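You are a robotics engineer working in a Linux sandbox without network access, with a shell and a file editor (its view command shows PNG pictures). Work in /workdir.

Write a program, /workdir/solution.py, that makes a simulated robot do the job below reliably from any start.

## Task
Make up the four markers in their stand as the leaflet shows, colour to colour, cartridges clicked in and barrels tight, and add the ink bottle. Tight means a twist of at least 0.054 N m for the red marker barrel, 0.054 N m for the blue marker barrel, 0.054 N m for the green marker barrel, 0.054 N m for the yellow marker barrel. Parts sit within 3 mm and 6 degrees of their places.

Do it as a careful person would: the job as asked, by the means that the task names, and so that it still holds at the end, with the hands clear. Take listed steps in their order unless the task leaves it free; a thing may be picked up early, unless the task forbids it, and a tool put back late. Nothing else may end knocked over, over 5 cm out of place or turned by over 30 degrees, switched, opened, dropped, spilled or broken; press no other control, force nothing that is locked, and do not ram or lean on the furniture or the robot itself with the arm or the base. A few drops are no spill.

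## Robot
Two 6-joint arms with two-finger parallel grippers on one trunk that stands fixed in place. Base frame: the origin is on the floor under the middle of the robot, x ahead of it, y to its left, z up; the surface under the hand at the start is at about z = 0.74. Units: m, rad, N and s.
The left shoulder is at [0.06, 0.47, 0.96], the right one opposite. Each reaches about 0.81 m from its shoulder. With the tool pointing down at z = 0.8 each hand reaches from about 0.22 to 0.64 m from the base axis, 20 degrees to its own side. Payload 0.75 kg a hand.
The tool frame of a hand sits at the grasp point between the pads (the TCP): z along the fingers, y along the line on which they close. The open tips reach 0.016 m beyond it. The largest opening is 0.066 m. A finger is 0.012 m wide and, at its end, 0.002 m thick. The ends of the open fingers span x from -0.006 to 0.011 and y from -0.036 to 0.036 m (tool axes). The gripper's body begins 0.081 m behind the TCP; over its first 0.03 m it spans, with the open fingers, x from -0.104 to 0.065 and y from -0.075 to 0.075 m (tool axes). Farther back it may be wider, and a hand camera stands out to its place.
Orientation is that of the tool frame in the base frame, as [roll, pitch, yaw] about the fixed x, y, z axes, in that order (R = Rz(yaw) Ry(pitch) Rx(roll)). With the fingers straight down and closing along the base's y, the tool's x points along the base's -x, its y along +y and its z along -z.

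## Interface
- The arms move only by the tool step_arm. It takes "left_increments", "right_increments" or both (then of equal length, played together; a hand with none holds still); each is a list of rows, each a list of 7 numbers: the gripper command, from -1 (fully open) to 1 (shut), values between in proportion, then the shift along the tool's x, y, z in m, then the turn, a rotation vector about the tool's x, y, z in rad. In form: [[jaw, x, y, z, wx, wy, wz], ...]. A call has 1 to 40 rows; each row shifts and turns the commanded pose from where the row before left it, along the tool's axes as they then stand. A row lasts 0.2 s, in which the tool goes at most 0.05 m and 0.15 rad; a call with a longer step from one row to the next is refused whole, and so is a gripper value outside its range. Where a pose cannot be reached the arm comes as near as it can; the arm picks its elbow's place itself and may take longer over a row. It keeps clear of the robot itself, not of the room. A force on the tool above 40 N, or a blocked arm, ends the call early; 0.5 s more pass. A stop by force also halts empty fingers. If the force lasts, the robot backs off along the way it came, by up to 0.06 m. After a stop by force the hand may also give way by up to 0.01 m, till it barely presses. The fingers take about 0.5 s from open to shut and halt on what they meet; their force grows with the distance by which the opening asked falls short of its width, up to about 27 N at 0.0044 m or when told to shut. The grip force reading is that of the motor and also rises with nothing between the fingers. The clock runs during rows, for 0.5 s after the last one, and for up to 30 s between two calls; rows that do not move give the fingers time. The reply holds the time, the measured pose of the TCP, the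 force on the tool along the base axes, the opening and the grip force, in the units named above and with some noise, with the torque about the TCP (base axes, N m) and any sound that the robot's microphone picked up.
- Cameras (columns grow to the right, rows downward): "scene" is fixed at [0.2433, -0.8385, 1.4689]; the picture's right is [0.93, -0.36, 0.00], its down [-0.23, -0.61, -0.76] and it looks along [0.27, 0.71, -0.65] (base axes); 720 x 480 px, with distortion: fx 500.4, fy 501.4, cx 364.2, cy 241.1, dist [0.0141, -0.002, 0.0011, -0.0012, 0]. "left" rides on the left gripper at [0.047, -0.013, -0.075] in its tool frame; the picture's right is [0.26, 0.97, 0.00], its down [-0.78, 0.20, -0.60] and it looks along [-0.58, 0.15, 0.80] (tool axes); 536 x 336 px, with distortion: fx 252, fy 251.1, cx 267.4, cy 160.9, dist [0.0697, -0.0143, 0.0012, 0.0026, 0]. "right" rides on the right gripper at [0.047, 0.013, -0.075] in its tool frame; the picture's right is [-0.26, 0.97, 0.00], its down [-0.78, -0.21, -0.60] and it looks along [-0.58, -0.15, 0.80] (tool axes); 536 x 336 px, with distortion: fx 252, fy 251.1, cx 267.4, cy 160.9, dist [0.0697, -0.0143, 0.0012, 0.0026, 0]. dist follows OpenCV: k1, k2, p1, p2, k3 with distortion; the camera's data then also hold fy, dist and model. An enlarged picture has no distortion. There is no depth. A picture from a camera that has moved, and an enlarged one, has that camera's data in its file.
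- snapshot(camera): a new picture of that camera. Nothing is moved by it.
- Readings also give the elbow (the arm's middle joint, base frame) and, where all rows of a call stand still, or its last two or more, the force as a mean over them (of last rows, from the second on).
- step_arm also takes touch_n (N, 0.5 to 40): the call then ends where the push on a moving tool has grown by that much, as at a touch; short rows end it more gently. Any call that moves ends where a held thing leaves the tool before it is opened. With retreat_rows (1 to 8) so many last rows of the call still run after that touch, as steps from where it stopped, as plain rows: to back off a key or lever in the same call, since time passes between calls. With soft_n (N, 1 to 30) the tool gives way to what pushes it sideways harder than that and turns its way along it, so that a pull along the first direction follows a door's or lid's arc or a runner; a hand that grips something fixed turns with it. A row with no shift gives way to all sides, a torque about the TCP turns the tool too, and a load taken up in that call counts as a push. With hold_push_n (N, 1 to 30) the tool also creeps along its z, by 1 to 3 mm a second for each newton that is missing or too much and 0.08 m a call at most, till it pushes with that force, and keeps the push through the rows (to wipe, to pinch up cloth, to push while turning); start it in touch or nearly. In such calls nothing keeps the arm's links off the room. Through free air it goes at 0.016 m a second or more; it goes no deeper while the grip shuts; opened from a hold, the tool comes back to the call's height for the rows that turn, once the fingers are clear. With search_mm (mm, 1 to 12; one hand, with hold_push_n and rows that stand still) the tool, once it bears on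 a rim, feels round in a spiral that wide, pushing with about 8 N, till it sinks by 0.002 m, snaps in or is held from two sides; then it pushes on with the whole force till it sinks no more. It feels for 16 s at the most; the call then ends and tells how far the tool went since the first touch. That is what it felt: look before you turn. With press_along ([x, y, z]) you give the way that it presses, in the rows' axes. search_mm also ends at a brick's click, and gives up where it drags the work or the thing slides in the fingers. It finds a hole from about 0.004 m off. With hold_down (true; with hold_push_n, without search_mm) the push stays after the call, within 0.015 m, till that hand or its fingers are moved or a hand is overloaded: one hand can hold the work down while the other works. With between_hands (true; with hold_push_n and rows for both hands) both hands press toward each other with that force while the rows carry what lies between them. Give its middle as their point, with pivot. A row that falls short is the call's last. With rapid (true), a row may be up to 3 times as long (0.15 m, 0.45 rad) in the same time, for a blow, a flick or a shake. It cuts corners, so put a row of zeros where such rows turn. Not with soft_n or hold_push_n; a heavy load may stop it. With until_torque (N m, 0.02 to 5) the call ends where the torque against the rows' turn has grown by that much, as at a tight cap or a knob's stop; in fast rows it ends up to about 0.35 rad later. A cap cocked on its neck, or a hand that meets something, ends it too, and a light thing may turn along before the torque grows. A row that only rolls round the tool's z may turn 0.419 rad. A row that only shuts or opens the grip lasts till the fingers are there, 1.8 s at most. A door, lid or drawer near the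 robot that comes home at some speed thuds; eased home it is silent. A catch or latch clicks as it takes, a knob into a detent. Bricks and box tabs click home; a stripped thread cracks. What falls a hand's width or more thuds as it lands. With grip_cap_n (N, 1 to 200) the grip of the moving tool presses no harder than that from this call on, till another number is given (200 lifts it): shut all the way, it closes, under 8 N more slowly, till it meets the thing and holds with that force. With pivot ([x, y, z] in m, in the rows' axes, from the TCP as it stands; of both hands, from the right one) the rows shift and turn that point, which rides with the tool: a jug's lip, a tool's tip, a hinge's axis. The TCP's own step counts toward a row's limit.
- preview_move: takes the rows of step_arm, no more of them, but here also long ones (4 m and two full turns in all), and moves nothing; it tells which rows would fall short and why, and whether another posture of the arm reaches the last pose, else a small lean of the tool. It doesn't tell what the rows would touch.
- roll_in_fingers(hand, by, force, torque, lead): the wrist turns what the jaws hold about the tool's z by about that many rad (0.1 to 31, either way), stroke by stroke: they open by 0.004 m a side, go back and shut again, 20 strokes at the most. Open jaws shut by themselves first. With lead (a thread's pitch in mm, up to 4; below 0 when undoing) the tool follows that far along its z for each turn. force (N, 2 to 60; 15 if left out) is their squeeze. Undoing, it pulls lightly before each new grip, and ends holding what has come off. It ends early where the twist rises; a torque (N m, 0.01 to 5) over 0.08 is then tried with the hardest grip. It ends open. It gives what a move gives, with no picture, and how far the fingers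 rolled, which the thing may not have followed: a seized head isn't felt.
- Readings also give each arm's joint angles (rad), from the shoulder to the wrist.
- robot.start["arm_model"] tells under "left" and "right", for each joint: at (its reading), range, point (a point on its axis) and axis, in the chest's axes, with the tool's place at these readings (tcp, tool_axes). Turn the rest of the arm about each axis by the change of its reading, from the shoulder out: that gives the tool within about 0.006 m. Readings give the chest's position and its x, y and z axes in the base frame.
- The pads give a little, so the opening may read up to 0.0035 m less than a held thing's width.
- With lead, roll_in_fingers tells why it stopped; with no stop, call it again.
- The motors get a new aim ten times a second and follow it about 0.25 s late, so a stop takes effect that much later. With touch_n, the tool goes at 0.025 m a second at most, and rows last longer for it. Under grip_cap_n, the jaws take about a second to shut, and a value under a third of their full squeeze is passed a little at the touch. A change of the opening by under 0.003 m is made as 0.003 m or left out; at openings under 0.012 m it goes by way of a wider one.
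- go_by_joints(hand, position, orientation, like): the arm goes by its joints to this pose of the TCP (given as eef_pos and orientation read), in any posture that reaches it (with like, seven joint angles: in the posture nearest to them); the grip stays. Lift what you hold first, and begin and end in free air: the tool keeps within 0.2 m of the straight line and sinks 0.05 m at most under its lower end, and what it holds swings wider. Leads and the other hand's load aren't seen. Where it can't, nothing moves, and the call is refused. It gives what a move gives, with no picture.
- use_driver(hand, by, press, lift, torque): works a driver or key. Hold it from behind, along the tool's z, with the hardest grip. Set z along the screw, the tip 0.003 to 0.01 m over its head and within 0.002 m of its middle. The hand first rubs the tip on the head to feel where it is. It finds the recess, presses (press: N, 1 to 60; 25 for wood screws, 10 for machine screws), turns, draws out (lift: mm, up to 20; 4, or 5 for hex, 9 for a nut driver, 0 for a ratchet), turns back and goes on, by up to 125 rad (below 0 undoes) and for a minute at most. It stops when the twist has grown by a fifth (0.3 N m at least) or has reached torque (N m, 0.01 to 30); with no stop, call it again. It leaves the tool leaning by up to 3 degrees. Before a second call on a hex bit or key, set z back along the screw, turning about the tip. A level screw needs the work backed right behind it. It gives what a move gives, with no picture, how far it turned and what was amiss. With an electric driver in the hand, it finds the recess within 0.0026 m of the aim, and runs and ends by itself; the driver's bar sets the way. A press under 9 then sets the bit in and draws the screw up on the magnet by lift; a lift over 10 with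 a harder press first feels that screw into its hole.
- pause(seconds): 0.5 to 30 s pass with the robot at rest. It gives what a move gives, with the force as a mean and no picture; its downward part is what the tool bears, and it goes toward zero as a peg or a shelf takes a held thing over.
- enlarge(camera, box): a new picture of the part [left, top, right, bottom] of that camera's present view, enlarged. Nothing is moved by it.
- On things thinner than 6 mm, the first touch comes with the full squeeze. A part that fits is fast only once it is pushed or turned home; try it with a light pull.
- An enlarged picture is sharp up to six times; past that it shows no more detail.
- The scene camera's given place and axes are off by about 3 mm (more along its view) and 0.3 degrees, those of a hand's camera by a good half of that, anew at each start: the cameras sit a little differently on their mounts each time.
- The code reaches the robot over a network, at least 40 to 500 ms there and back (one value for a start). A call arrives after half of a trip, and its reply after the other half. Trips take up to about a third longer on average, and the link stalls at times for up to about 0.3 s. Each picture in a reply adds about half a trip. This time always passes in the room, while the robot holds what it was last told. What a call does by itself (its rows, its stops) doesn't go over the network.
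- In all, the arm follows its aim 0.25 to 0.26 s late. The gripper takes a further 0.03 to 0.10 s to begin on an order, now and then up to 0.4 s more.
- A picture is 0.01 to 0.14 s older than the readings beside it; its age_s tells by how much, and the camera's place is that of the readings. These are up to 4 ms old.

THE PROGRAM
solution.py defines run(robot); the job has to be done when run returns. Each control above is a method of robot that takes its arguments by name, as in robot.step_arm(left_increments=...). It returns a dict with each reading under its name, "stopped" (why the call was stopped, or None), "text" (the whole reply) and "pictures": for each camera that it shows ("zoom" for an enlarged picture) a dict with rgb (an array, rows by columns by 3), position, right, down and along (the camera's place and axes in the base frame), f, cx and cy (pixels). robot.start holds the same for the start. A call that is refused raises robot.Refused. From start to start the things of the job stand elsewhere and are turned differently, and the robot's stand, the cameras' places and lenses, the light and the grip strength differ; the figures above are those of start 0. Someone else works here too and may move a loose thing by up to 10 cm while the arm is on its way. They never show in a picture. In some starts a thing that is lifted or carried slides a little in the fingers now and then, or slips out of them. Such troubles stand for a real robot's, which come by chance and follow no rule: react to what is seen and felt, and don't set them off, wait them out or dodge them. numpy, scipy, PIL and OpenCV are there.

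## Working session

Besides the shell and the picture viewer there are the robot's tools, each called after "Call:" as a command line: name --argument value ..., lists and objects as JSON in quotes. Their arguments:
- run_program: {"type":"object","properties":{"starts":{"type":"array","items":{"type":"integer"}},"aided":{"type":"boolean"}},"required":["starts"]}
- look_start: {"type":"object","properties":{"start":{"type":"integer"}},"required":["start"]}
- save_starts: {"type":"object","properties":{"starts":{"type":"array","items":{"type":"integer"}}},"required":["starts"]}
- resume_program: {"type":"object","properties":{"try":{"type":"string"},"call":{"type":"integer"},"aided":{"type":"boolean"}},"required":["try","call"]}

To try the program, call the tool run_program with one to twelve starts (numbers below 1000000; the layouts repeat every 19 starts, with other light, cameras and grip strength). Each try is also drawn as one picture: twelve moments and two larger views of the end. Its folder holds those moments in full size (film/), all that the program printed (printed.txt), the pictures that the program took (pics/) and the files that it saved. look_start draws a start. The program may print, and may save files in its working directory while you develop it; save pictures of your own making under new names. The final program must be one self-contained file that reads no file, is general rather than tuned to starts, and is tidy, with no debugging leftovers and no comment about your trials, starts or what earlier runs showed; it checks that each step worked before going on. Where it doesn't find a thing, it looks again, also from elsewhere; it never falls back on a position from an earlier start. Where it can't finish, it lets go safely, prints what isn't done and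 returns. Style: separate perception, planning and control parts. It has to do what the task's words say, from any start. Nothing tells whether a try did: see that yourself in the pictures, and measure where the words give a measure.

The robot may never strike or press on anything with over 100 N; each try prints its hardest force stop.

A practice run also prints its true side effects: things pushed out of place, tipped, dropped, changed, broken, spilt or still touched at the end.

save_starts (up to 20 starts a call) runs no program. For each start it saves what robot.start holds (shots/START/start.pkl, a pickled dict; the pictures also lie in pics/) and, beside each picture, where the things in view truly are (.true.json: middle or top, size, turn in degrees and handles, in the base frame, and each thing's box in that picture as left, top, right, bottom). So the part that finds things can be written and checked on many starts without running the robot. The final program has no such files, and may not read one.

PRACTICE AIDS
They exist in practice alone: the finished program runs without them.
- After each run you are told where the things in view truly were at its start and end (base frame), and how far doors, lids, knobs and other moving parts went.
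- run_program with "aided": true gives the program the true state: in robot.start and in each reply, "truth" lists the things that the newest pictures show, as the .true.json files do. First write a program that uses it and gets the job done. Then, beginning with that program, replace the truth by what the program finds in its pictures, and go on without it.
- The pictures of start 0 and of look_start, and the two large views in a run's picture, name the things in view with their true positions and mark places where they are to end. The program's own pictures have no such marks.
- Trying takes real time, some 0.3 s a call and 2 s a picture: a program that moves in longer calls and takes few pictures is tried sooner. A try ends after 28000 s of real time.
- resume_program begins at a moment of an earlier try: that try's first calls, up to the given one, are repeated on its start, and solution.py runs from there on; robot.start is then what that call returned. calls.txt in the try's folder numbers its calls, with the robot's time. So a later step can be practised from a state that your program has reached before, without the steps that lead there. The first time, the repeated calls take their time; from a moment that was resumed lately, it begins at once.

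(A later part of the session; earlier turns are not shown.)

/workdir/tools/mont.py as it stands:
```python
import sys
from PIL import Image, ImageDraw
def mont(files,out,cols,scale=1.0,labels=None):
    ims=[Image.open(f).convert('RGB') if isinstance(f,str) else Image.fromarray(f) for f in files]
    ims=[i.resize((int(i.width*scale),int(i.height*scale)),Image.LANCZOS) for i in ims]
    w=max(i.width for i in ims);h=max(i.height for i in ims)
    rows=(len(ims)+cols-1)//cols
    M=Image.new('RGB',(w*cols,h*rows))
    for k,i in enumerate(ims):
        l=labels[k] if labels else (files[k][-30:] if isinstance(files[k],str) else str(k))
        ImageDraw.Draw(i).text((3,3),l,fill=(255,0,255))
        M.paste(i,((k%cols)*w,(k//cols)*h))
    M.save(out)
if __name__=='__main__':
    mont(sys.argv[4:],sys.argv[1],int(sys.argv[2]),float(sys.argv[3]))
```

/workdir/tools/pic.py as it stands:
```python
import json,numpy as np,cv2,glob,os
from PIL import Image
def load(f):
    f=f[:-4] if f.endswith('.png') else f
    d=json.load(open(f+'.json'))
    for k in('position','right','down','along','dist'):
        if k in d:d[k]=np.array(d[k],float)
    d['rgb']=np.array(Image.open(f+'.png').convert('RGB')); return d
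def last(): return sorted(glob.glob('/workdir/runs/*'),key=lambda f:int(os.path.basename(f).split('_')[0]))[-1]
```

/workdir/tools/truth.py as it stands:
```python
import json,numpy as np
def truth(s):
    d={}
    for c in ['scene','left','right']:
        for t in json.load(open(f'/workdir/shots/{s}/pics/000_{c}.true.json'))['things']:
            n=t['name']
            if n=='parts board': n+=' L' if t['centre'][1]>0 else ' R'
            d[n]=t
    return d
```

```bash
cd /workdir; ls; ls src exp tools runs; wc -l src/* exp/* tools/*; cat tools/b.sh tools/dev.py
```

```text
exp
pics
runs
shots
solution.py
src
start0
tools
v
exp:
base1.py
base2.py
e1.py
e2.py
e3.py
e4.py

runs:
002_start9
003_start9
004_start9
005_start14
005_start7
006_start12
007_start12

src:
a_geom.py
b_edges.py
base0.py
c_shapes.py
f_control.py

tools:
an2.py
an3.py
an4.py
an5.py
b.sh
dev.py
mont.py
pic.py
truth.py
  190 src/a_geom.py
  170 src/b_edges.py
   40 src/base0.py
   86 src/c_shapes.py
  111 src/f_control.py
   49 exp/base1.py
   22 exp/base2.py
   20 exp/e1.py
   27 exp/e2.py
   17 exp/e3.py
   25 exp/e4.py
   25 tools/an2.py
   35 tools/an3.py
   17 tools/an4.py
   66 tools/an5.py
    2 tools/b.sh
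   28 tools/dev.py
   15 tools/mont.py
    9 tools/pic.py
    9 tools/truth.py
  963 total
#!/bin/bash
cd /workdir; cat src/[a-z]_*.py "$@" > solution.py
import sys,pickle,glob,os
sys.path.insert(0,'/workdir/tools')
from pic import load,last,Image
from mont import mont
from truth import truth
import numpy as np
np.set_printoptions(precision=4,suppress=True,linewidth=200)
for _f in sorted(glob.glob('/workdir/src/[a-z]_*.py')): exec(compile(open(_f).read(),_f,'exec'))
def rpose(r,h): return pose(Rotation.from_euler('xyz',r[h+'_orientation']).as_matrix(),r[h+'_eef_pos'])
def rq(r,h): return np.array(r[h+'_joint angles'])[[0,1,3,4,5,6]]
def draw(view,shape,T,reach=3,scale=1):
    im=cv2.resize(view.rgb.astype(np.uint8),None,fx=scale,fy=scale,interpolation=cv2.INTER_CUBIC)
    m=measure_outline(view,shape,T,reach)
    if m is None: return im
    for p,n,o,q in zip(m['pixels'],m['normals'],m['offsets'],m['quality']):
        c=(0,255,0) if q>.2 and abs(o)<1 else (255,255,0) if q>.2 else (255,0,255)
        x=(p+.5)*scale-.5; cv2.circle(im,(int(round(x[0]*8)),int(round(x[1]*8))),6,c,-1,shift=3)
    return im
def groups(view,shape,T,reach=3,acc=None):
    m=measure_outline(view,shape,T,reach)
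    mm=1000*np.linalg.norm(apply(inv(view.frame)@T,m['points']),axis=1)/view.focal[0]
    out={}
    for t in sorted(set(m['tags'])):
        k=(m['tags']==t)&(m['quality']>.2)
        if k.sum()>1:
            out[t]=round(float(np.median(m['offsets'][k]*mm[k])),2)
            if acc is not None: acc.setdefault(t,[]).append(out[t])
    return out
```

```bash
cd /workdir; cat src/a_geom.py src/b_edges.py
```

```text
import itertools
import math

import cv2
import numpy as np
from scipy import ndimage
from scipy.spatial.transform import Rotation

# ======================================================================
# Geometry
# ======================================================================

EX, EY, EZ = np.eye(3)


def unit(v):
    v = np.asarray(v, float)
    return v / (np.linalg.norm(v, axis=-1, keepdims=True) + 1e-12)


def norm(v):
    return float(np.linalg.norm(v))


def wrap(angle, period=2 * math.pi):
    return (angle + period / 2) % period - period / 2


def rot(rotvec):
    return cv2.Rodrigues(np.asarray(rotvec, float).reshape(3, 1))[0]


def rotvec(R):
    return Rotation.from_matrix(R).as_rotvec()


def pose(R=None, p=None):
    T = np.eye(4)
    if R is not None:
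        T[:3, :3] = R
    if p is not None:
        T[:3, 3] = p
    return T


def shift(x=0.0, y=0.0, z=0.0):
    return pose(p=[x, y, z])


def inv(T):
    return pose(T[:3, :3].T, -T[:3, :3].T @ T[:3, 3])


def apply(T, points):
    return np.asarray(points, float) @ T[:3, :3].T + T[:3, 3]


def twist(step):
    """Small motion (three shifts, then a rotation vector) as a pose."""
    return pose(rot(step[3:]), step[:3])


def untwist(T):
    return np.concatenate([T[:3, 3], rotvec(T[:3, :3])])


def turn_between(a, b):
    """Shortest rotation that takes direction a to direction b."""
    a, b = unit(a), unit(b)
    axis = np.cross(a, b)
    return rot(unit(axis) * math.atan2(norm(axis), a @ b))


def heading(v):
    return math.atan2(v[1], v[0])


def flat(angle):
    return np.array([math.cos(angle), math.sin(angle), 0.0])


def angle_between(a, b):
    return math.acos(np.clip(unit(a) @ unit(b), -1, 1))


class View:
    """One picture with its camera; `frame` is the camera's pose (x right, y down, z along)."""

    def __init__(self, picture):
        axes = np.array([picture["right"], picture["down"], picture["along"]], float).T
        u, _, vt = np.linalg.svd(axes)
        self.frame = pose(u @ vt, picture["position"])
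        self.focal = np.array([picture["f"], picture.get("fy", picture["f"])], float)
        self.centre = np.array([picture["cx"], picture["cy"]], float)
        self.dist = np.array(picture.get("dist", np.zeros(5)), float)
        self.rgb = np.asarray(picture["rgb"])[..., :3].astype(np.float32)
        self.size = np.array(self.rgb.shape[1::-1])
        self.hidden = None

    def project(self, points):
        """Pixels of points given in the camera's own axes."""
        depth = np.maximum(points[..., 2], 1e-3)
        x, y = points[..., 0] / depth, points[..., 1] / depth
        k1, k2, p1, p2, _ = self.dist
        r2 = np.minimum(x * x + y * y, 2.5)
        gain = 1 + k1 * r2 + k2 * r2 * r2
        xd = x * gain + 2 * p1 * x * y + p2 * (r2 + 2 * x * x)
        yd = y * gain + p1 * (r2 + 2 * y * y) + 2 * p2 * x * y
        return np.stack([xd, yd], -1) * self.focal + self.centre

    def pixels(self, points):
        """Pixels of points given in the frame that `frame` is given in."""
        return self.project(apply(inv(self.frame), points))

    def rays(self, pixels):
        K = np.array([[self.focal[0], 0, self.centre[0]], [0, self.focal[1], self.centre[1]], [0, 0, 1]])
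        pixels = np.asarray(pixels, float)
        xy = cv2.undistortPoints(pixels.reshape(-1, 1, 2), K, self.dist).reshape(-1, 2)
        rays = unit(np.column_stack([xy, np.ones(len(xy))])) @ self.frame[:3, :3].T
        return rays.reshape(pixels.shape[:-1] + (3,))

    def on_plane(self, pixels, height):
        rays = self.rays(pixels)
        origin = self.frame[:3, 3]
        return origin + rays * ((height - origin[2]) / np.minimum(rays[..., 2], -1e-3))[..., None]

    def inside(self, pixels, margin=0.0):
        return np.all((pixels >= margin) & (pixels <= self.size - 1 - margin), axis=-1)

    def sample(self, pixels, image=None):
        image = self.rgb if image is None else image
        pixels = np.asarray(pixels, np.float32)
        grid = pixels.reshape(-1, 1, 2) if pixels.ndim == 2 else pixels
        values = cv2.remap(image, grid[..., 0], grid[..., 1], cv2.INTER_LINEAR, borderMode=cv2.BORDER_REPLICATE)
        return values.reshape(pixels.shape[:-1] + image.shape[2:])


class Kinematics:
    """One arm: waist, shoulder, elbow and a spherical wrist, measured from the robot's arm model."""

    def __init__(self, model, chest):
        used = [0, 1, 3, 4, 5, 6]
        at = np.array(model["at"])[used]
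        points = np.array(model["point"])[used] + chest
        self.limits = np.array(model["range"])[used]
        self.sense = float(np.sign(model["axis"][0][2]))
        self.shoulder = points[1]
        upper = points[2] - points[1]
        self.upper = norm(upper)
        self.fore = norm(points[4] - points[2])
        self.hand = norm(np.array(model["tcp"]) + chest - points[4])
        self.crank = math.atan2(upper @ flat(self.sense * at[0]), upper[2]) - at[1]

    def chain(self, q):
        """Elbow, wrist, the six joint axes and the tool's pose."""
        s = self.sense
        waist = rot(EZ * s * q[0])
        elbow = self.shoulder + waist @ rot(EY * (q[1] + self.crank)) @ EZ * self.upper
        forearm = waist @ rot(EY * (q[1] + q[2]))
        wrist = elbow + forearm[:, 2] * self.fore
        rolled = forearm @ rot(EZ * s * q[3])
        R = rolled @ rot(EY * q[4]) @ rot(EZ * s * q[5])
        axes = np.array([s * EZ, waist[:, 1], waist[:, 1], s * forearm[:, 2], rolled[:, 1], s * R[:, 2]])
        return elbow, wrist, axes, pose(R, wrist + R[:, 2] * self.hand)

    def forward(self, q):
        return self.chain(q)[3]

    def jacobian(self, q):
        elbow, wrist, axes, T = self.chain(q)
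        pivots = np.array([self.shoulder, self.shoulder, elbow, wrist, wrist, wrist])
        return np.vstack([np.cross(axes, T[:3, 3] - pivots).T, axes.T])

    def inverse(self, T, margin=0.0):
        """Joint angles (elbow up, wrist bent down) for a tool pose, or None."""
        s = self.sense
        d = T[:3, 3] - T[:3, 2] * self.hand - self.shoulder
        bend = (d @ d - self.upper ** 2 - self.fore ** 2) / (2 * self.upper * self.fore)
        if abs(bend) > 1:
            return None
        bend = math.acos(bend)
        lean = math.atan2(math.hypot(d[0], d[1]), d[2]) - math.atan2(
            self.fore * math.sin(bend), self.upper + self.fore * math.cos(bend))
        W = (rot(EZ * heading(d)) @ rot(EY * (lean + bend))).T @ T[:3, :3]
        q = np.array([s * heading(d), lean - self.crank, bend + self.crank, s * math.atan2(W[1, 2], W[0, 2]),
                      math.acos(np.clip(W[2, 2], -1, 1)), s * math.atan2(W[2, 1], -W[2, 0])])
        if np.any(q < self.limits[:, 0] + margin) or np.any(q > self.limits[:, 1] - margin):
            return None
        return q


# ======================================================================
# Perception: colours and the fitting of outlines to pictures
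# ======================================================================

COLOURS = ("red", "blue", "green", "yellow")
# hue (degrees in the log-chroma plane), hue tolerance, saturation from .. to
HUES = {"red": (0, 28, 0.30, 0.55), "blue": (130, 30, 0.33, 0.48), "green": (214, 32, 0.20, 0.40),
        "yellow": (277, 17, 0.48, 0.72), "wood": (305, 24, 0.14, 0.26), "mat": (137, 32, 0.07, 0.13)}


def ramp(x, low, high):
    return np.clip((x - low) / (high - low), 0, 1)


def chroma(rgb):
    logs = np.log(rgb + 8.0)
    return logs[..., 0] - logs[..., 1], logs[..., 2] - logs[..., 1]


def likeness(rgb, name, white):
    """How well (0 to 1) picture colours match a named material; `white` is the table's colour."""
    light = (rgb / white).max(-1)
    if name == "dark":
        return 1 - ramp(light, 0.30, 0.48)
    a, b = chroma(rgb)
    a0, b0 = chroma(white)
    a, b = a - a0, b - b0
    saturation = np.hypot(a, b)
    if name == "white":
        return (1 - ramp(saturation, 0.13, 0.26)) * ramp(light, 0.25, 0.40)
    hue, tolerance, low, high = HUES[name]
    off = np.abs(wrap(np.degrees(np.arctan2(b, a)) - hue, 360))
    score = (1 - ramp(off, 0.7 * tolerance, 1.3 * tolerance)) * ramp(saturation, low, high) * ramp(light, 0.07, 0.14)
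    if name == "mat":
        score = score * (1 - ramp(saturation, 0.36, 0.48))
    if name == "wood":
        score = score * (1 - ramp(saturation, 0.75, 0.95))
    return score


def white_of(view):
    """Colour of the table top: the commonest bright, nearly grey colour that isn't the mats' blue."""
    rgb = cv2.blur(view.rgb, (5, 5))[::3, ::3].reshape(-1, 3)
    a, b = chroma(rgb)
    grey = (np.hypot(a, b) < 0.25) & (b - a < 0.17) & (rgb.max(1) < 252) & (rgb.mean(1) > 70)
    if grey.sum() < 50:
        return np.full(3, 240.0)
    rgb = rgb[grey]
    light = rgb.mean(1)
    return np.median(rgb[light >= np.percentile(light, 65)], axis=0)


class Outline:
    """Points on a thing's edges: direction of the edge, the way to its inner side, and that side's material."""

    def __init__(self):
        self.parts = []

    def add(self, points, tangents, inward, material, weight=1.0, tag=""):
        points = np.asarray(points, float).reshape(-1, 3)
        if len(points):
            count = len(points)
            self.parts.append((points, np.broadcast_to(tangents, points.shape), np.broadcast_to(inward, points.shape),
                               np.full(count, material, object), np.full(count, weight), np.full(count, tag, object)))

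    def add_line(self, a, b, inward, material, spacing, weight=1.0, tag=""):
        a, b = np.asarray(a, float), np.asarray(b, float)
        count = max(2, int(round(norm(b - a) / spacing)))
        along = (np.arange(count)[:, None] + 0.5) / count
        self.add(a + along * (b - a), unit(b - a), inward, material, weight, tag)

    def arrays(self):
        if not self.parts:
            return [np.zeros((0, 3))] * 3 + [np.zeros(0, object), np.zeros(0), np.zeros(0, object)]
        return [np.concatenate(column) for column in zip(*self.parts)]


def find_edges(view, pixels, normals, materials, reach):
    """Offset along each outward normal to the likeliest edge with that material inside, and its quality."""
    step, gap = 0.5, 5
    offsets = np.arange(-reach - 5, reach + 5.01, step)
    line = pixels[:, None] + offsets[None, :, None] * normals[:, None]
    side = np.column_stack([-normals[:, 1], normals[:, 0]])[:, None]
    profile = sum(view.sample(line + k * side) for k in (-1.0, 0.0, 1.0)) / 3
    slope = np.linalg.norm(ndimage.gaussian_filter1d(profile, 1.8, axis=1, order=1), axis=-1) / step
    smooth = ndimage.gaussian_filter1d(profile, 1.0, axis=1)
    inner, outer = np.roll(smooth, gap, axis=1), np.roll(smooth, -gap, axis=1)
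    contrast = np.linalg.norm(inner - outer, axis=-1) / (0.5 * np.linalg.norm(inner + outer, axis=-1) + 30)
    match = np.zeros(slope.shape)
    for name in set(materials):
        rows = materials == name
        if name == "shade":
            match[rows] = ramp(outer[rows].sum(-1) / (inner[rows].sum(-1) + 20), 1.1, 1.6)
        else:
            match[rows] = likeness(inner[rows], name, view.white) * (1 - 0.9 * likeness(outer[rows], name, view.white))
    peak = (slope >= np.roll(slope, 1, axis=1)) & (slope > np.roll(slope, -1, axis=1)) & (np.abs(offsets) <= reach)
    quality = peak * match * ramp(contrast, 0.04, 0.22)
    if view.hidden is not None:
        quality = quality * (view.sample(line, view.hidden) < 0.5)
    best = np.argmax(quality * np.exp(-0.5 * (offsets / reach) ** 2) * slope ** 0.3, axis=1)
    best = np.clip(best, 1, len(offsets) - 2)
    rows = np.arange(len(pixels))
    before, at, after = slope[rows, best - 1], slope[rows, best], slope[rows, best + 1]
    fraction = np.clip(0.5 * (before - after) / np.minimum(before - 2 * at + after, -1e-6), -0.5, 0.5)
    return offsets[best] + step * fraction, quality[rows, best]


class Fit:
    """A fitted pose, with the share of its outline that was found and the pose's covariance."""

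    def __init__(self, T, support, count, rms, covariance):
        self.T, self.support, self.count, self.rms, self.covariance = T, support, count, rms, covariance


def measure_outline(view, shape, T, reach):
    """Match a shape, posed in the view's outer frame, against the picture's edges."""
    C = inv(view.frame) @ T
    points, tangents, inward, materials, weights, tags = shape(inv(C)[:3, 3]).arrays()
    seen = apply(C, points)
    pixels = view.project(seen)
    keep = view.inside(pixels, 3) & (seen[:, 2] > 0.015)
    if view.hidden is not None and len(points):
        keep &= view.sample(pixels, view.hidden) < 0.5
    if keep.sum() < 4:
        return None
    points, pixels, seen = points[keep], pixels[keep], seen[keep]
    along = unit(view.project(seen + 1e-4 * tangents[keep] @ C[:3, :3].T) - pixels)
    normals = np.column_stack([-along[:, 1], along[:, 0]])
    inner = view.project(seen + 1e-4 * inward[keep] @ C[:3, :3].T) - pixels
    normals *= -np.sign(np.sum(normals * inner, 1, keepdims=True) + 1e-12)
    offsets, quality = find_edges(view, pixels, normals, materials[keep], reach)
    return {"points": points, "pixels": pixels, "normals": normals, "offsets": offsets, "quality": quality,
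            "weights": weights[keep], "tags": tags[keep]}


def fit_outline(views, shape, T, spread, reaches=(12, 6, 3, 2), prior=None):
    """Refine a pose so that the shape's outline lies on the pictures' edges.

    `shape(eye)` gives the outline seen from `eye`; `spread` is the prior's deviation along and about the shape's axes.
    """
    prior = T if prior is None else prior
    information = np.diag(1 / np.square(spread))
    result = Fit(T, 0.0, 0, 9.0, np.diag(np.square(spread)))
    for reach in reaches:
        found = [(v, m) for v in views for m in [measure_outline(v, shape, T, reach)] if m is not None]
        if not found:
            break

        def distances(X):
            return np.concatenate([np.sum((v.pixels(apply(X, m["points"])) - m["pixels"]) * m["normals"], 1)
                                   for v, m in found])

        offsets, quality, weights = (np.concatenate([m[key] for _, m in found])
                                     for key in ("offsets", "quality", "weights"))
        J = np.column_stack([distances(T @ twist(1e-5 * axis)) / 1e-5 for axis in np.eye(6)])
        step = np.zeros(6)
        from_prior = untwist(inv(prior) @ T)
        for scale in np.geomspace(reach, max(0.2 * reach, 0.6), 6):
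            residual = offsets - J @ step
            w = weights * quality / (1 + (residual / scale) ** 2) ** 2 / max(scale, 1.0) ** 2
            H = J.T @ (J * w[:, None]) + information
            step = np.linalg.solve(H, J.T @ (w * offsets) - information @ from_prior)
        T = T @ twist(step)
        residual = offsets - J @ step
        good = (quality > 0.2) & (np.abs(residual) < 1.5)
        rms = math.sqrt(np.mean(residual[good] ** 2)) if good.any() else 9.0
        result = Fit(T, float(np.sum(weights * good) / np.sum(weights)), int(good.sum()), rms, np.linalg.inv(H))
    return result
```

```bash
cd /workdir; cat src/c_shapes.py src/f_control.py exp/base2.py
```

```text
# ======================================================================
# Perception: the shapes of the things
# ======================================================================

STAND_HALF = (0.138, 0.045)
STAND_HEIGHT = 0.040
SOCKET_X = dict(zip(COLOURS, (-0.104, -0.052, 0.0, 0.052)))
SOCKET_APOTHEM = 0.0086
RECESS_X, RECESS_RADIUS = 0.106, 0.0188
LABEL_Y, LABEL_HALF = -0.029, (0.016, 0.008)


def stand_outline(eye, filled=()):
    """The stand, origin in the middle of its top, x from the red socket to the bottle's recess."""
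    outline = Outline()
    for colour, x in SOCKET_X.items():
        centre = np.array([x, LABEL_Y, 0.0002])
        for sign in (-1, 1):
            middle = centre + sign * EY * LABEL_HALF[1]
            outline.add_line(middle - EX * 0.013, middle + EX * 0.013, -sign * EY, colour, 0.002, tag=f"label y{sign}")
            middle = centre + sign * EX * LABEL_HALF[0]
            outline.add_line(middle - EY * 0.005, middle + EY * 0.005, -sign * EX, colour, 0.001, tag=f"label x{sign}")
        if colour not in filled:
            for k in range(6):
                out = flat(math.pi / 6 + k * math.pi / 3)
                middle, half = np.array([x, 0, -0.0004]) + out * SOCKET_APOTHEM, np.cross(EZ, out) * 0.0035
                outline.add_line(middle - half, middle + half, -out, "shade", 0.002, 0.3, tag=f"socket{k}")
    if "bottle" not in filled:
        out = np.array([flat(a) for a in np.linspace(0, 2 * math.pi, 30, endpoint=False)])
        outline.add([RECESS_X, 0, -0.0004] + out * RECESS_RADIUS, np.cross(EZ, out), -out, "shade", 0.3, tag="recess")
    for axis, other, half, length in ((EX, EY, *STAND_HALF), (EY, EX, *STAND_HALF[::-1])):
        for sign in (-1, 1):
            out, run = sign * axis, other * (length - 0.006)
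            if eye @ out < half:
                middle = out * (half - 0.0005) - EZ * 0.0003
                outline.add_line(middle - run, middle + run, -out, "wood", 0.004, tag=f"rim{out[:2]}")
            elif eye @ out > half + 0.15 * eye[2]:
                middle = out * half - EZ * 0.0345
                outline.add_line(middle - run, middle + run, EZ, "wood", 0.006, 0.3, tag=f"foot{out[:2]}")
    return outline


TIP_Z, TIP_X = 0.0174, (-0.0017, 0.0080)
TIP_MIDDLE = 0.003
FINGER_SPREAD = {"camera side": 0.205, "far side": 0.36, "back": 0.42, "pad": 0.10}


def finger_outline(eye, opening):
    """The straight edges at the ends of the two fingers, in the tool frame."""
    outline = Outline()
    for side in (-1, 1):
        near = np.array([TIP_X[1], side * opening / 2, TIP_Z + 0.0002])
        far = np.array([TIP_X[0], side * opening / 2, TIP_Z - 0.0002])
        if side * eye[1] < opening / 2 - 0.004:
            outline.add_line(near + 0.15 * (far - near), near + 0.85 * (far - near), side * EY, "shade", 0.0008)
            run = unit([-FINGER_SPREAD["far side"], side * FINGER_SPREAD["pad"], -1])
            outline.add_line(far + run * 0.003, far + run * 0.04, side * EY, "shade", 0.002)
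        run = unit([FINGER_SPREAD["camera side"], side * FINGER_SPREAD["back"], -1])
        start = near + side * EY * 0.0019
        outline.add_line(start + run * 0.002, start + run * 0.022, -EX, "shade", 0.001)
    return outline


def finger_corners(opening, side, length=0.05):
    """Corners of the wedge that one finger's last part fills."""
    corners = []
    for h in (0.0, length):
        for x in (TIP_X[0] - FINGER_SPREAD["far side"] * h, TIP_X[1] + FINGER_SPREAD["camera side"] * h):
            for y in (FINGER_SPREAD["pad"] * h, 0.002 + FINGER_SPREAD["back"] * h):
                corners.append([x, side * (opening / 2 + y), TIP_Z - h])
    return np.array(corners)


def finger_mask(view, tool, opening):
    """Pixels that the fingers of the hand at `tool` cover in a picture, with a small rim."""
    mask = np.zeros(view.rgb.shape[:2], np.uint8)
    for side in (-1, 1):
        knuckle = [[x, side * (opening / 2 + y), z] for x, z in ((0.031, -0.050), (0.024, -0.037), (0.0, -0.037),
                   (-0.025, -0.07), (0.01, -0.07)) for y in (0.006, 0.033)]
        for corners in (finger_corners(opening, side, 0.07), np.array(knuckle)):
            pixels = np.clip(view.pixels(apply(tool, corners)), -4000, 4000)
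            cv2.fillConvexPoly(mask, cv2.convexHull(np.round(pixels).astype(np.int32)), 1)
    rim = 2 * int(2 + view.focal[0] / 250) + 1
    return cv2.dilate(mask, np.ones((rim, rim), np.uint8)).astype(np.float32)


# ======================================================================
# Control: one arm, with its joints' friction and zero errors made up for
# ======================================================================

FULL_OPENING = 0.066
FRICTION_BAND = np.array([0.0024, 0.015, 0.006, 0.002, 0.0035, 0.0033])   # rad that a joint lags its aim
STIFFNESS = np.array([43.0, 265.0, 227.0, 10.0, 37.0, 10.0])             # N m per rad
STILL = [0.0] * 6


class Arm:
    """Moves one hand. All poses are true ones: the readings, corrected by the joints' zero errors."""

    def __init__(self, link, name, kinematics):
        self.link, self.name, self.kin = link, name, kinematics
        self.zero_error = np.zeros(6)
        self.mount = None
        self.jaw = -1.0
        self.slack = np.zeros(6)
        self.aim = self.read_joints()

    def reading(self, key):
        return self.link.state[f"{self.name}_{key}"]

    def read_pose(self):
        return pose(Rotation.from_euler("xyz", self.reading("orientation")).as_matrix(), self.reading("eef_pos"))

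    def read_joints(self):
        """The coarse joint readings, sharpened by the finer reading of the tool's pose."""
        q = np.array(self.reading("joint angles"), float)[[0, 1, 3, 4, 5, 6]]
        model, read = self.kin.forward(q), self.read_pose()
        scale = np.array([1e4] * 3 + [2e3] * 3)
        gap = np.concatenate([read[:3, 3] - model[:3, 3], rotvec(read[:3, :3] @ model[:3, :3].T)]) * scale
        J = self.kin.jacobian(q) * scale[:, None]
        return q + np.linalg.solve(J.T @ J + np.eye(6) * 1e6, J.T @ gap)

    @property
    def joints(self):
        return self.read_joints() + self.zero_error

    @property
    def tool(self):
        return self.kin.forward(self.joints)

    @property
    def opening(self):
        return float(self.reading("gripper_width"))

    def solve(self, T):
        q = self.kin.inverse(T)
        if q is None:
            raise Trouble("a pose is out of reach")
        return q

    def send(self, aims, rest=1, **options):
        """Play joint aims as rows, then rest. Returns whether the call ran to its end."""
        rows, last = [], self.kin.forward(self.aim)
        before, planned = self.read_joints(), self.aim
        for aim in aims:
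            goal = self.kin.forward(aim)
            step = untwist(inv(last) @ goal)
            parts = int(max(norm(step[:3]) / 0.048, norm(step[3:]) / 0.145)) + 1
            for k in range(1, parts + 1):
                nxt = self.kin.forward(planned + (aim - planned) * k / parts)
                rows.append(untwist(inv(last) @ nxt).tolist())
                last = nxt
            planned = aim
        rows = [[self.jaw] + row for row in rows + [STILL] * rest]
        stopped = None
        for first in range(0, len(rows), 40):
            stopped = self.link.call("step_arm", **{f"{self.name}_increments": rows[first:first + 40]}, **options)["stopped"]
            if stopped:
                break
        self.aim = planned
        return not stopped

    def follow(self, path, rest=2, **options):
        """Run through true joint angles, leading each joint by its friction."""
        here = self.joints
        lag = self.aim - self.read_joints()
        bias = lag - FRICTION_BAND * self.slack
        aims, slack, anchor = [], self.slack.copy(), here.copy()
        for q in path:
            moved = np.abs(q - anchor) > 0.0007
            slack = np.where(moved, np.sign(q - anchor), slack)
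            anchor = np.where(moved, q, anchor)
            aims.append(q - self.zero_error + bias + FRICTION_BAND * slack)
        done = self.send(aims, rest, **options)
        self.slack = slack
        return done

    def line(self, goal, step=0.02, turn=0.12):
        start = self.tool
        move, spin = goal[:3, 3] - start[:3, 3], rotvec(start[:3, :3].T @ goal[:3, :3])
        count = max(1, math.ceil(max(norm(move) / step, norm(spin) / turn)))
        return [self.solve(pose(start[:3, :3] @ rot(spin * k / count), start[:3, 3] + move * k / count))
                for k in range(1, count + 1)]

    def glide(self, goal, step=0.02, **options):
        return self.follow(self.line(goal, step), **options)

    def swing(self, q, **options):
        here = self.joints
        count = int(np.abs((q - here) / [0.07, 0.07, 0.09, 0.14, 0.14, 0.14]).max()) + 1
        return self.follow([here + (q - here) * k / count for k in range(1, count + 1)], **options)

    def grip(self, opening, rest=4, **options):
        self.jaw = float(np.clip(1 - 2 * opening / FULL_OPENING, -1, 1))
        return self.send([], rest, **options)

import pickle
np.set_printoptions(precision=4,suppress=True,linewidth=200)
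DOWN=np.diag([-1.,1,-1])
class Trouble(Exception): pass
def tool(az,tilt=0.,spin=0.):
    return rot(EZ*az)@rot(-EY*tilt)@DOWN@rot(EZ*spin)
class Link:
    def __init__(s,robot): s.robot=robot;s.state=robot.start;s.log=[];s.truth={};s.note(robot.start,'start',{})
    def note(s,r,n,k):
        if 'time_s' in r:s.state=r
        for t in (r.get('truth') or []): s.truth[t['name']]=t
        s.log.append((n,dict(r),k));return r
    def call(s,n,**k):
        r=s.note(getattr(s.robot,n)(**k),n,k)
        for key in r:
            if 'reach' in key or 'sound' in key or 'stopped in' in key: print('   !',key,r[key])
        return r
    def save(s): pickle.dump(s.log,open('log.pkl','wb'))
def mm(T): return (untwist(T)*[1000,1000,1000,57.3,57.3,57.3]).round(1)
def show(a,tag,goal=None):
    T=a.tool
    print(tag,a.link.state['time_s'],T[:3,3],'' if goal is None else ('err',((T[:3,3]-goal[:3,3])*1000).round(1).tolist(),round(np.degrees(norm(rotvec(T[:3,:3].T@goal[:3,:3]))),2)),'lag',((a.aim-a.read_joints())*1000).round(0),'F',a.reading('force'),a.reading('ft_torque'),'w',a.opening,a.reading('gripper_force'))
```

View /workdir/start0/pics/000_scene.png

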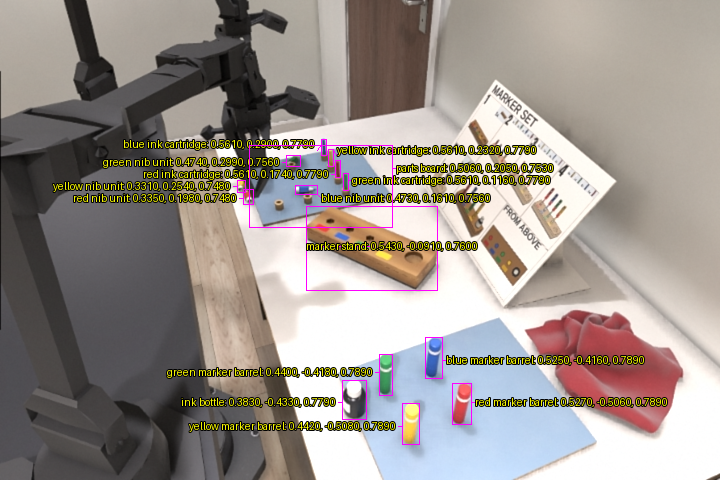

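```bash
cd /workdir; cat exp/e4.py; cat tools/truth.py tools/pic.py tools/mont.py; cat tools/an5.py; python3 -c "
import json
t=json.load(open('shots/0/pics/000_scene.true.json'))
print(json.dumps(t)[:5000])"
```

```text
def run(robot):
    k=Link(robot);rng=np.random.default_rng(0)
    A={h:Arm(k,h,Kinematics(robot.start['arm_model'][h],np.array([0,0,.96]))) for h in('left','right')}
    a=A['right']
    for p,tilt in [([.31,-.2,.86],0),([.42,-.06,.87],0),([.45,0,.87],.7)]:
        G=pose(tool(.8,tilt),p)
        a.swing(a.solve(G));show(a,'swing',G)
        for i in range(2): a.glide(G);show(a,' fix',G)
        for i in range(5):
            G=shift(*rng.normal(0,.002,3))@G
            for i in range(2): a.glide(G);show(a,' small' if i==0 else '   fix',G)
        for i in range(3):
            G=shift(z=-.015)@G;a.glide(G,.005);show(a,' down',G)
        G=shift(z=.05)@G;a.glide(G,.01);show(a,' up',G)
    a.grip(0)
    for p,tilt in [([.31,-.15,.78],0),([.33,-.1,.78],.6)]:
        G=pose(tool(.8,tilt),p)
        a.swing(a.solve(shift(z=.1)@G));a.glide(G);show(a,'over',G)
        G=shift(z=-.028)@G;a.glide(G,.003);show(a,'touch',G)
        q=a.read_joints();a0=a.aim.copy()
        for F in(5,10,15,20,25,10,0):
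            a.send([a0+a.kin.jacobian(q).T@[0,0,-F,0,0,0]/STIFFNESS],3);show(a,f' push{F}',G)
            print('      tau',a.kin.jacobian(q).T@np.r_[a.reading('force'),a.reading('ft_torque')],'want',a.kin.jacobian(q).T@[0,0,F,0,0,0])
        a.glide(shift(z=.08)@G)
    k.save()
import json,numpy as np
def truth(s):
    d={}
    for c in ['scene','left','right']:
        for t in json.load(open(f'/workdir/shots/{s}/pics/000_{c}.true.json'))['things']:
            n=t['name']
            if n=='parts board': n+=' L' if t['centre'][1]>0 else ' R'
            d[n]=t
    return d
import json,numpy as np,cv2,glob,os
from PIL import Image
def load(f):
    f=f[:-4] if f.endswith('.png') else f
    d=json.load(open(f+'.json'))
    for k in('position','right','down','along','dist'):
        if k in d:d[k]=np.array(d[k],float)
    d['rgb']=np.array(Image.open(f+'.png').convert('RGB')); return d
def last(): return sorted(glob.glob('/workdir/runs/*'),key=lambda f:int(os.path.basename(f).split('_')[0]))[-1]
import sys
from PIL import Image, ImageDraw
def mont(files,out,cols,scale=1.0,labels=None):
    ims=[Image.open(f).convert('RGB') if isinstance(f,str) else Image.fromarray(f) for f in files]
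    ims=[i.resize((int(i.width*scale),int(i.height*scale)),Image.LANCZOS) for i in ims]
    w=max(i.width for i in ims);h=max(i.height for i in ims)
    rows=(len(ims)+cols-1)//cols
    M=Image.new('RGB',(w*cols,h*rows))
    for k,i in enumerate(ims):
        l=labels[k] if labels else (files[k][-30:] if isinstance(files[k],str) else str(k))
        ImageDraw.Draw(i).text((3,3),l,fill=(255,0,255))
        M.paste(i,((k%cols)*w,(k//cols)*h))
    M.save(out)
if __name__=='__main__':
    mont(sys.argv[4:],sys.argv[1],int(sys.argv[2]),float(sys.argv[3]))
exec(open('/workdir/tools/dev.py').read())
from scipy.optimize import least_squares
L=pickle.load(open('/workdir/runs/006_start12/log.pkl','rb'))
V=[];k=0
for t,r,c in L:
    if 'time_s' in r: rr=r
    if t=='f':
        h='left' if k<14 else 'right';k+=1
        v=View(list(r['pictures'].values())[0]);v.frame=inv(rpose(rr,h))@v.frame;v.white=np.full(3,230.)
        if h=='right' and rr[h+'_gripper_width']>.01:V.append((v,rr[h+'_gripper_width'],('r',h)))
for s in range(19):
    st=pickle.load(open(f'/workdir/shots/{s}/start.pkl','rb'))
    for h in('left','right'):
        v=View(st['pictures'][h]);v.frame=inv(rpose(st,h))@v.frame;v.white=white_of(v);V.append((v,.066,(s,h)))
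ids=sorted(set(i for _,_,i in V),key=str)
v=V[-2][0]
for px,y in [((186,88),-.033),((185,108),-.033),((110,250),-.033),((352,127),.033),((343,146),.033),((380,300),.033)]:
    r=v.rays(np.array([px],float))[0];o=v.frame[:3,3];print(o+r*(y-o[1])/r[1])
def shape(p,w):
    def f(eye):
        o=Outline()
        for s in(-1,1):
            A=np.array([p[0],s*(w/2+p[8]),p[1]]);B=np.array([p[2],s*(w/2+p[10]),p[3]])
            if eye[1]*s<w/2-.004:
                o.add_line(A+.15*(B-A),A+.85*(B-A),s*EY,'shade',.0008,tag='tip')
                d=unit([p[4],s*p[9],-1]);o.add_line(B+d*.003,B+d*.04,s*EY,'shade',.002,tag='pad')
            A2=np.array([p[0],s*(w/2+p[5]),p[1]]);d=unit([p[6],s*p[7],-1]);o.add_line(A2+d*.002,A2+d*.022,-EX,'shade',.001,tag='back')
        return o
    return f
p=np.array([.006,.016,-.004,.016,-.2,.002,.24,.35,0,0,0])
M={i:np.zeros(6) for i in ids}
for reach in(14,10,6,6,4,4,2,2):
    ms=[measure_outline(v,shape(p,w),twist(M[i]),reach*v.focal[0]/252) for v,w,i in V]
    def pts(pp,v,w,i,m):
        P=shape(pp,w)(v.frame[:3,3]).arrays()[0];return P
    idx=[]
    for (v,w,i),m in zip(V,ms):
        P=shape(p,w)(inv(inv(v.frame)@twist(M[i]))[:3,3]).arrays()[0];idx.append([np.argmin(np.linalg.norm(P-q,axis=1)) for q in m['points']])
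    def basepts(pp,w,eye,ref):
        out=[]
        for s in(-1,1):
            A=np.array([pp[0],s*(w/2+pp[8]),pp[1]]);B=np.array([pp[2],s*(w/2+pp[10]),pp[3]])
            if eye[1]*s<w/2-.004:
                n=len(ref.parts[len(out)][0]);t=(np.arange(n)[:,None]+.5)/n;out.append(A+(.15+.7*t)*(B-A))
                n=len(ref.parts[len(out)][0]);t=(np.arange(n)[:,None]+.5)/n;out.append(B+unit([pp[4],s*pp[9],-1])*(.003+.037*t))
            n=len(ref.parts[len(out)][0]);t=(np.arange(n)[:,None]+.5)/n;out.append(np.array([pp[0],s*(w/2+pp[5]),pp[1]])+unit([pp[6],s*pp[7],-1])*(.002+.02*t))
        return np.vstack(out)
    eyes=[inv(inv(v.frame)@twist(M[i]))[:3,3] for v,w,i in V];refs=[shape(p,w)(e) for (v,w,i),e in zip(V,eyes)]
    def res(x):
        out=[]
        for (v,w,i),m,ix,e,ref in zip(V,ms,idx,eyes,refs):
            k=11+6*ids.index(i);P=apply(twist(x[k:k+6]),basepts(x[:11],w,e,ref)[ix])
            out.append((np.sum((v.pixels(P)-m['pixels'])*m['normals'],1)-m['offsets'])*m['quality'])
        out.append((x[11:].reshape(-1,6)/([.0012]*3+[.002]*3)).ravel()*1)
        return np.concatenate(out)
    from scipy.sparse import lil_matrix
    x0=np.r_[p,np.concatenate([M[i] for i in ids])];n=len(res(x0));Sp=lil_matrix((n,len(x0)));r0=0
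    for (v,w,i),m in zip(V,ms):
        k=11+6*ids.index(i);nn=len(m['offsets']);Sp[r0:r0+nn,:11]=1;Sp[r0:r0+nn,k:k+6]=1;r0+=nn
    for j in range(len(x0)-11):Sp[r0+j,11+j]=1
    s=least_squares(res,x0,loss="soft_l1",f_scale=1,jac_sparsity=Sp,x_scale='jac',max_nfev=60,tr_options=dict(atol=1e-10,btol=1e-10))
    p=s.x[:11]
    for j,i in enumerate(ids):M[i]=s.x[11+6*j:17+6*j]
    print(reach,p,np.median(np.abs(s.fun)))
A=np.array([M[i] for i in ids])*1000;print([(h,A[[i[1]==h for i in ids]].mean(0),A[[i[1]==h for i in ids]].std(0)) for h in('left','right')],M[('r','right')]*1000)
mont([draw(v,shape(p,w),twist(M[i])) for v,w,i in [V[j] for j in (0,3,5,7,12,21)]],'/workdir/v/a.png',3,1)
{"time_s": 0.0, "things": [{"name": "marker stand", "centre": [0.543, -0.091, 0.76], "size": [0.276, 0.09, 0.04], "yaw": -55.0, "tilt": 0, "foot_top_z": [0.74, 0.78], "box": [306, 206, 437, 290]}, {"name": "red nib unit", "centre": [0.335, 0.198, 0.748], "size": [0.019, 0.016, 0.051], "yaw": 1.0, "tilt": 90, "foot_top_z": [0.736, 0.761], "box": [243, 189, 253, 204]}, {"name": "blue nib unit", "centre": [0.473, 0.161, 0.756], "size": [0.019, 0.016, 0.051], "yaw": -107.0, "tilt": 90, "foot_top_z": [0.748, 0.764], "box": [295, 185, 317, 194]}, {"name": "green nib unit", "centre": [0.474, 0.299, 0.756], "size": [0.019, 0.016, 0.051], "yaw": 130.0, "tilt": 90, "foot_top_z": [0.748, 0.764], "box": [286, 155, 300, 166]}, {"name": "yellow nib unit", "centre": [0.331, 0.254, 0.748], "size": [0.019, 0.016, 0.051], "yaw": -17.0, "tilt": 90, "foot_top_z": [0.736, 0.76], "box": [237, 180, 245, 192]}, {"name": "ink bottle", "centre": [0.383, -0.433, 0.779], "size": [0.036, 0.036, 0.063], "yaw": -154.0, "tilt": 0, "foot_top_z": [0.748, 0.811], "box": [342, 380, 366, 419]}, {"name": "red ink cartridge", "centre":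 [0.561, 0.174, 0.779], "size": [0.01, 0.01, 0.062], "yaw": -90.0, "tilt": 0, "foot_top_z": [0.748, 0.81], "box": [335, 160, 340, 177]}, {"name": "red marker barrel", "centre": [0.527, -0.506, 0.789], "size": [0.019, 0.019, 0.082], "yaw": -89.0, "tilt": 0, "foot_top_z": [0.748, 0.83], "box": [452, 383, 471, 424]}, {"name": "blue ink cartridge", "centre": [0.561, 0.29, 0.779], "size": [0.01, 0.01, 0.062], "yaw": -90.0, "tilt": 0, "foot_top_z": [0.748, 0.81], "box": [321, 139, 326, 155]}, {"name": "blue marker barrel", "centre": [0.525, -0.416, 0.789], "size": [0.019, 0.019, 0.082], "yaw": -89.0, "tilt": 0, "foot_top_z": [0.748, 0.83], "box": [425, 337, 442, 378]}, {"name": "green ink cartridge", "centre": [0.561, 0.116, 0.779], "size": [0.01, 0.01, 0.062], "yaw": -90.0, "tilt": 0, "foot_top_z": [0.748, 0.81], "box": [343, 173, 348, 190]}, {"name": "green marker barrel", "centre": [0.44, -0.418, 0.789], "size": [0.019, 0.019, 0.082], "yaw": -89.0, "tilt": 0, "foot_top_z": [0.748, 0.83], "box": [379, 354, 392, 395]}, {"name": "yellow ink cartridge", "centre": [0.561, 0.232, 0.779], "size": [0.01, 0.01, 0.062], "yaw": -90.0, "tilt": 0, "foot_top_z": [0.748, 0.81], "box": [328, 149, 333, 166]}, {"name": "yellow marker barrel", "centre": [0.442, -0.508, 0.789], "size": [0.019, 0.019, 0.082], "yaw": -89.0, "tilt": 0, "foot_top_z": [0.748, 0.83], "box": [402, 403, 419, 444]}, {"name": "parts board", "centre": [0.506, 0.205, 0.753], "size": [0.26, 0.32, 0.027], "yaw": -90.0, "tilt": 0, "foot_top_z": [0.74, 0.767], "box": [249, 145, 392, 227]}]}
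```

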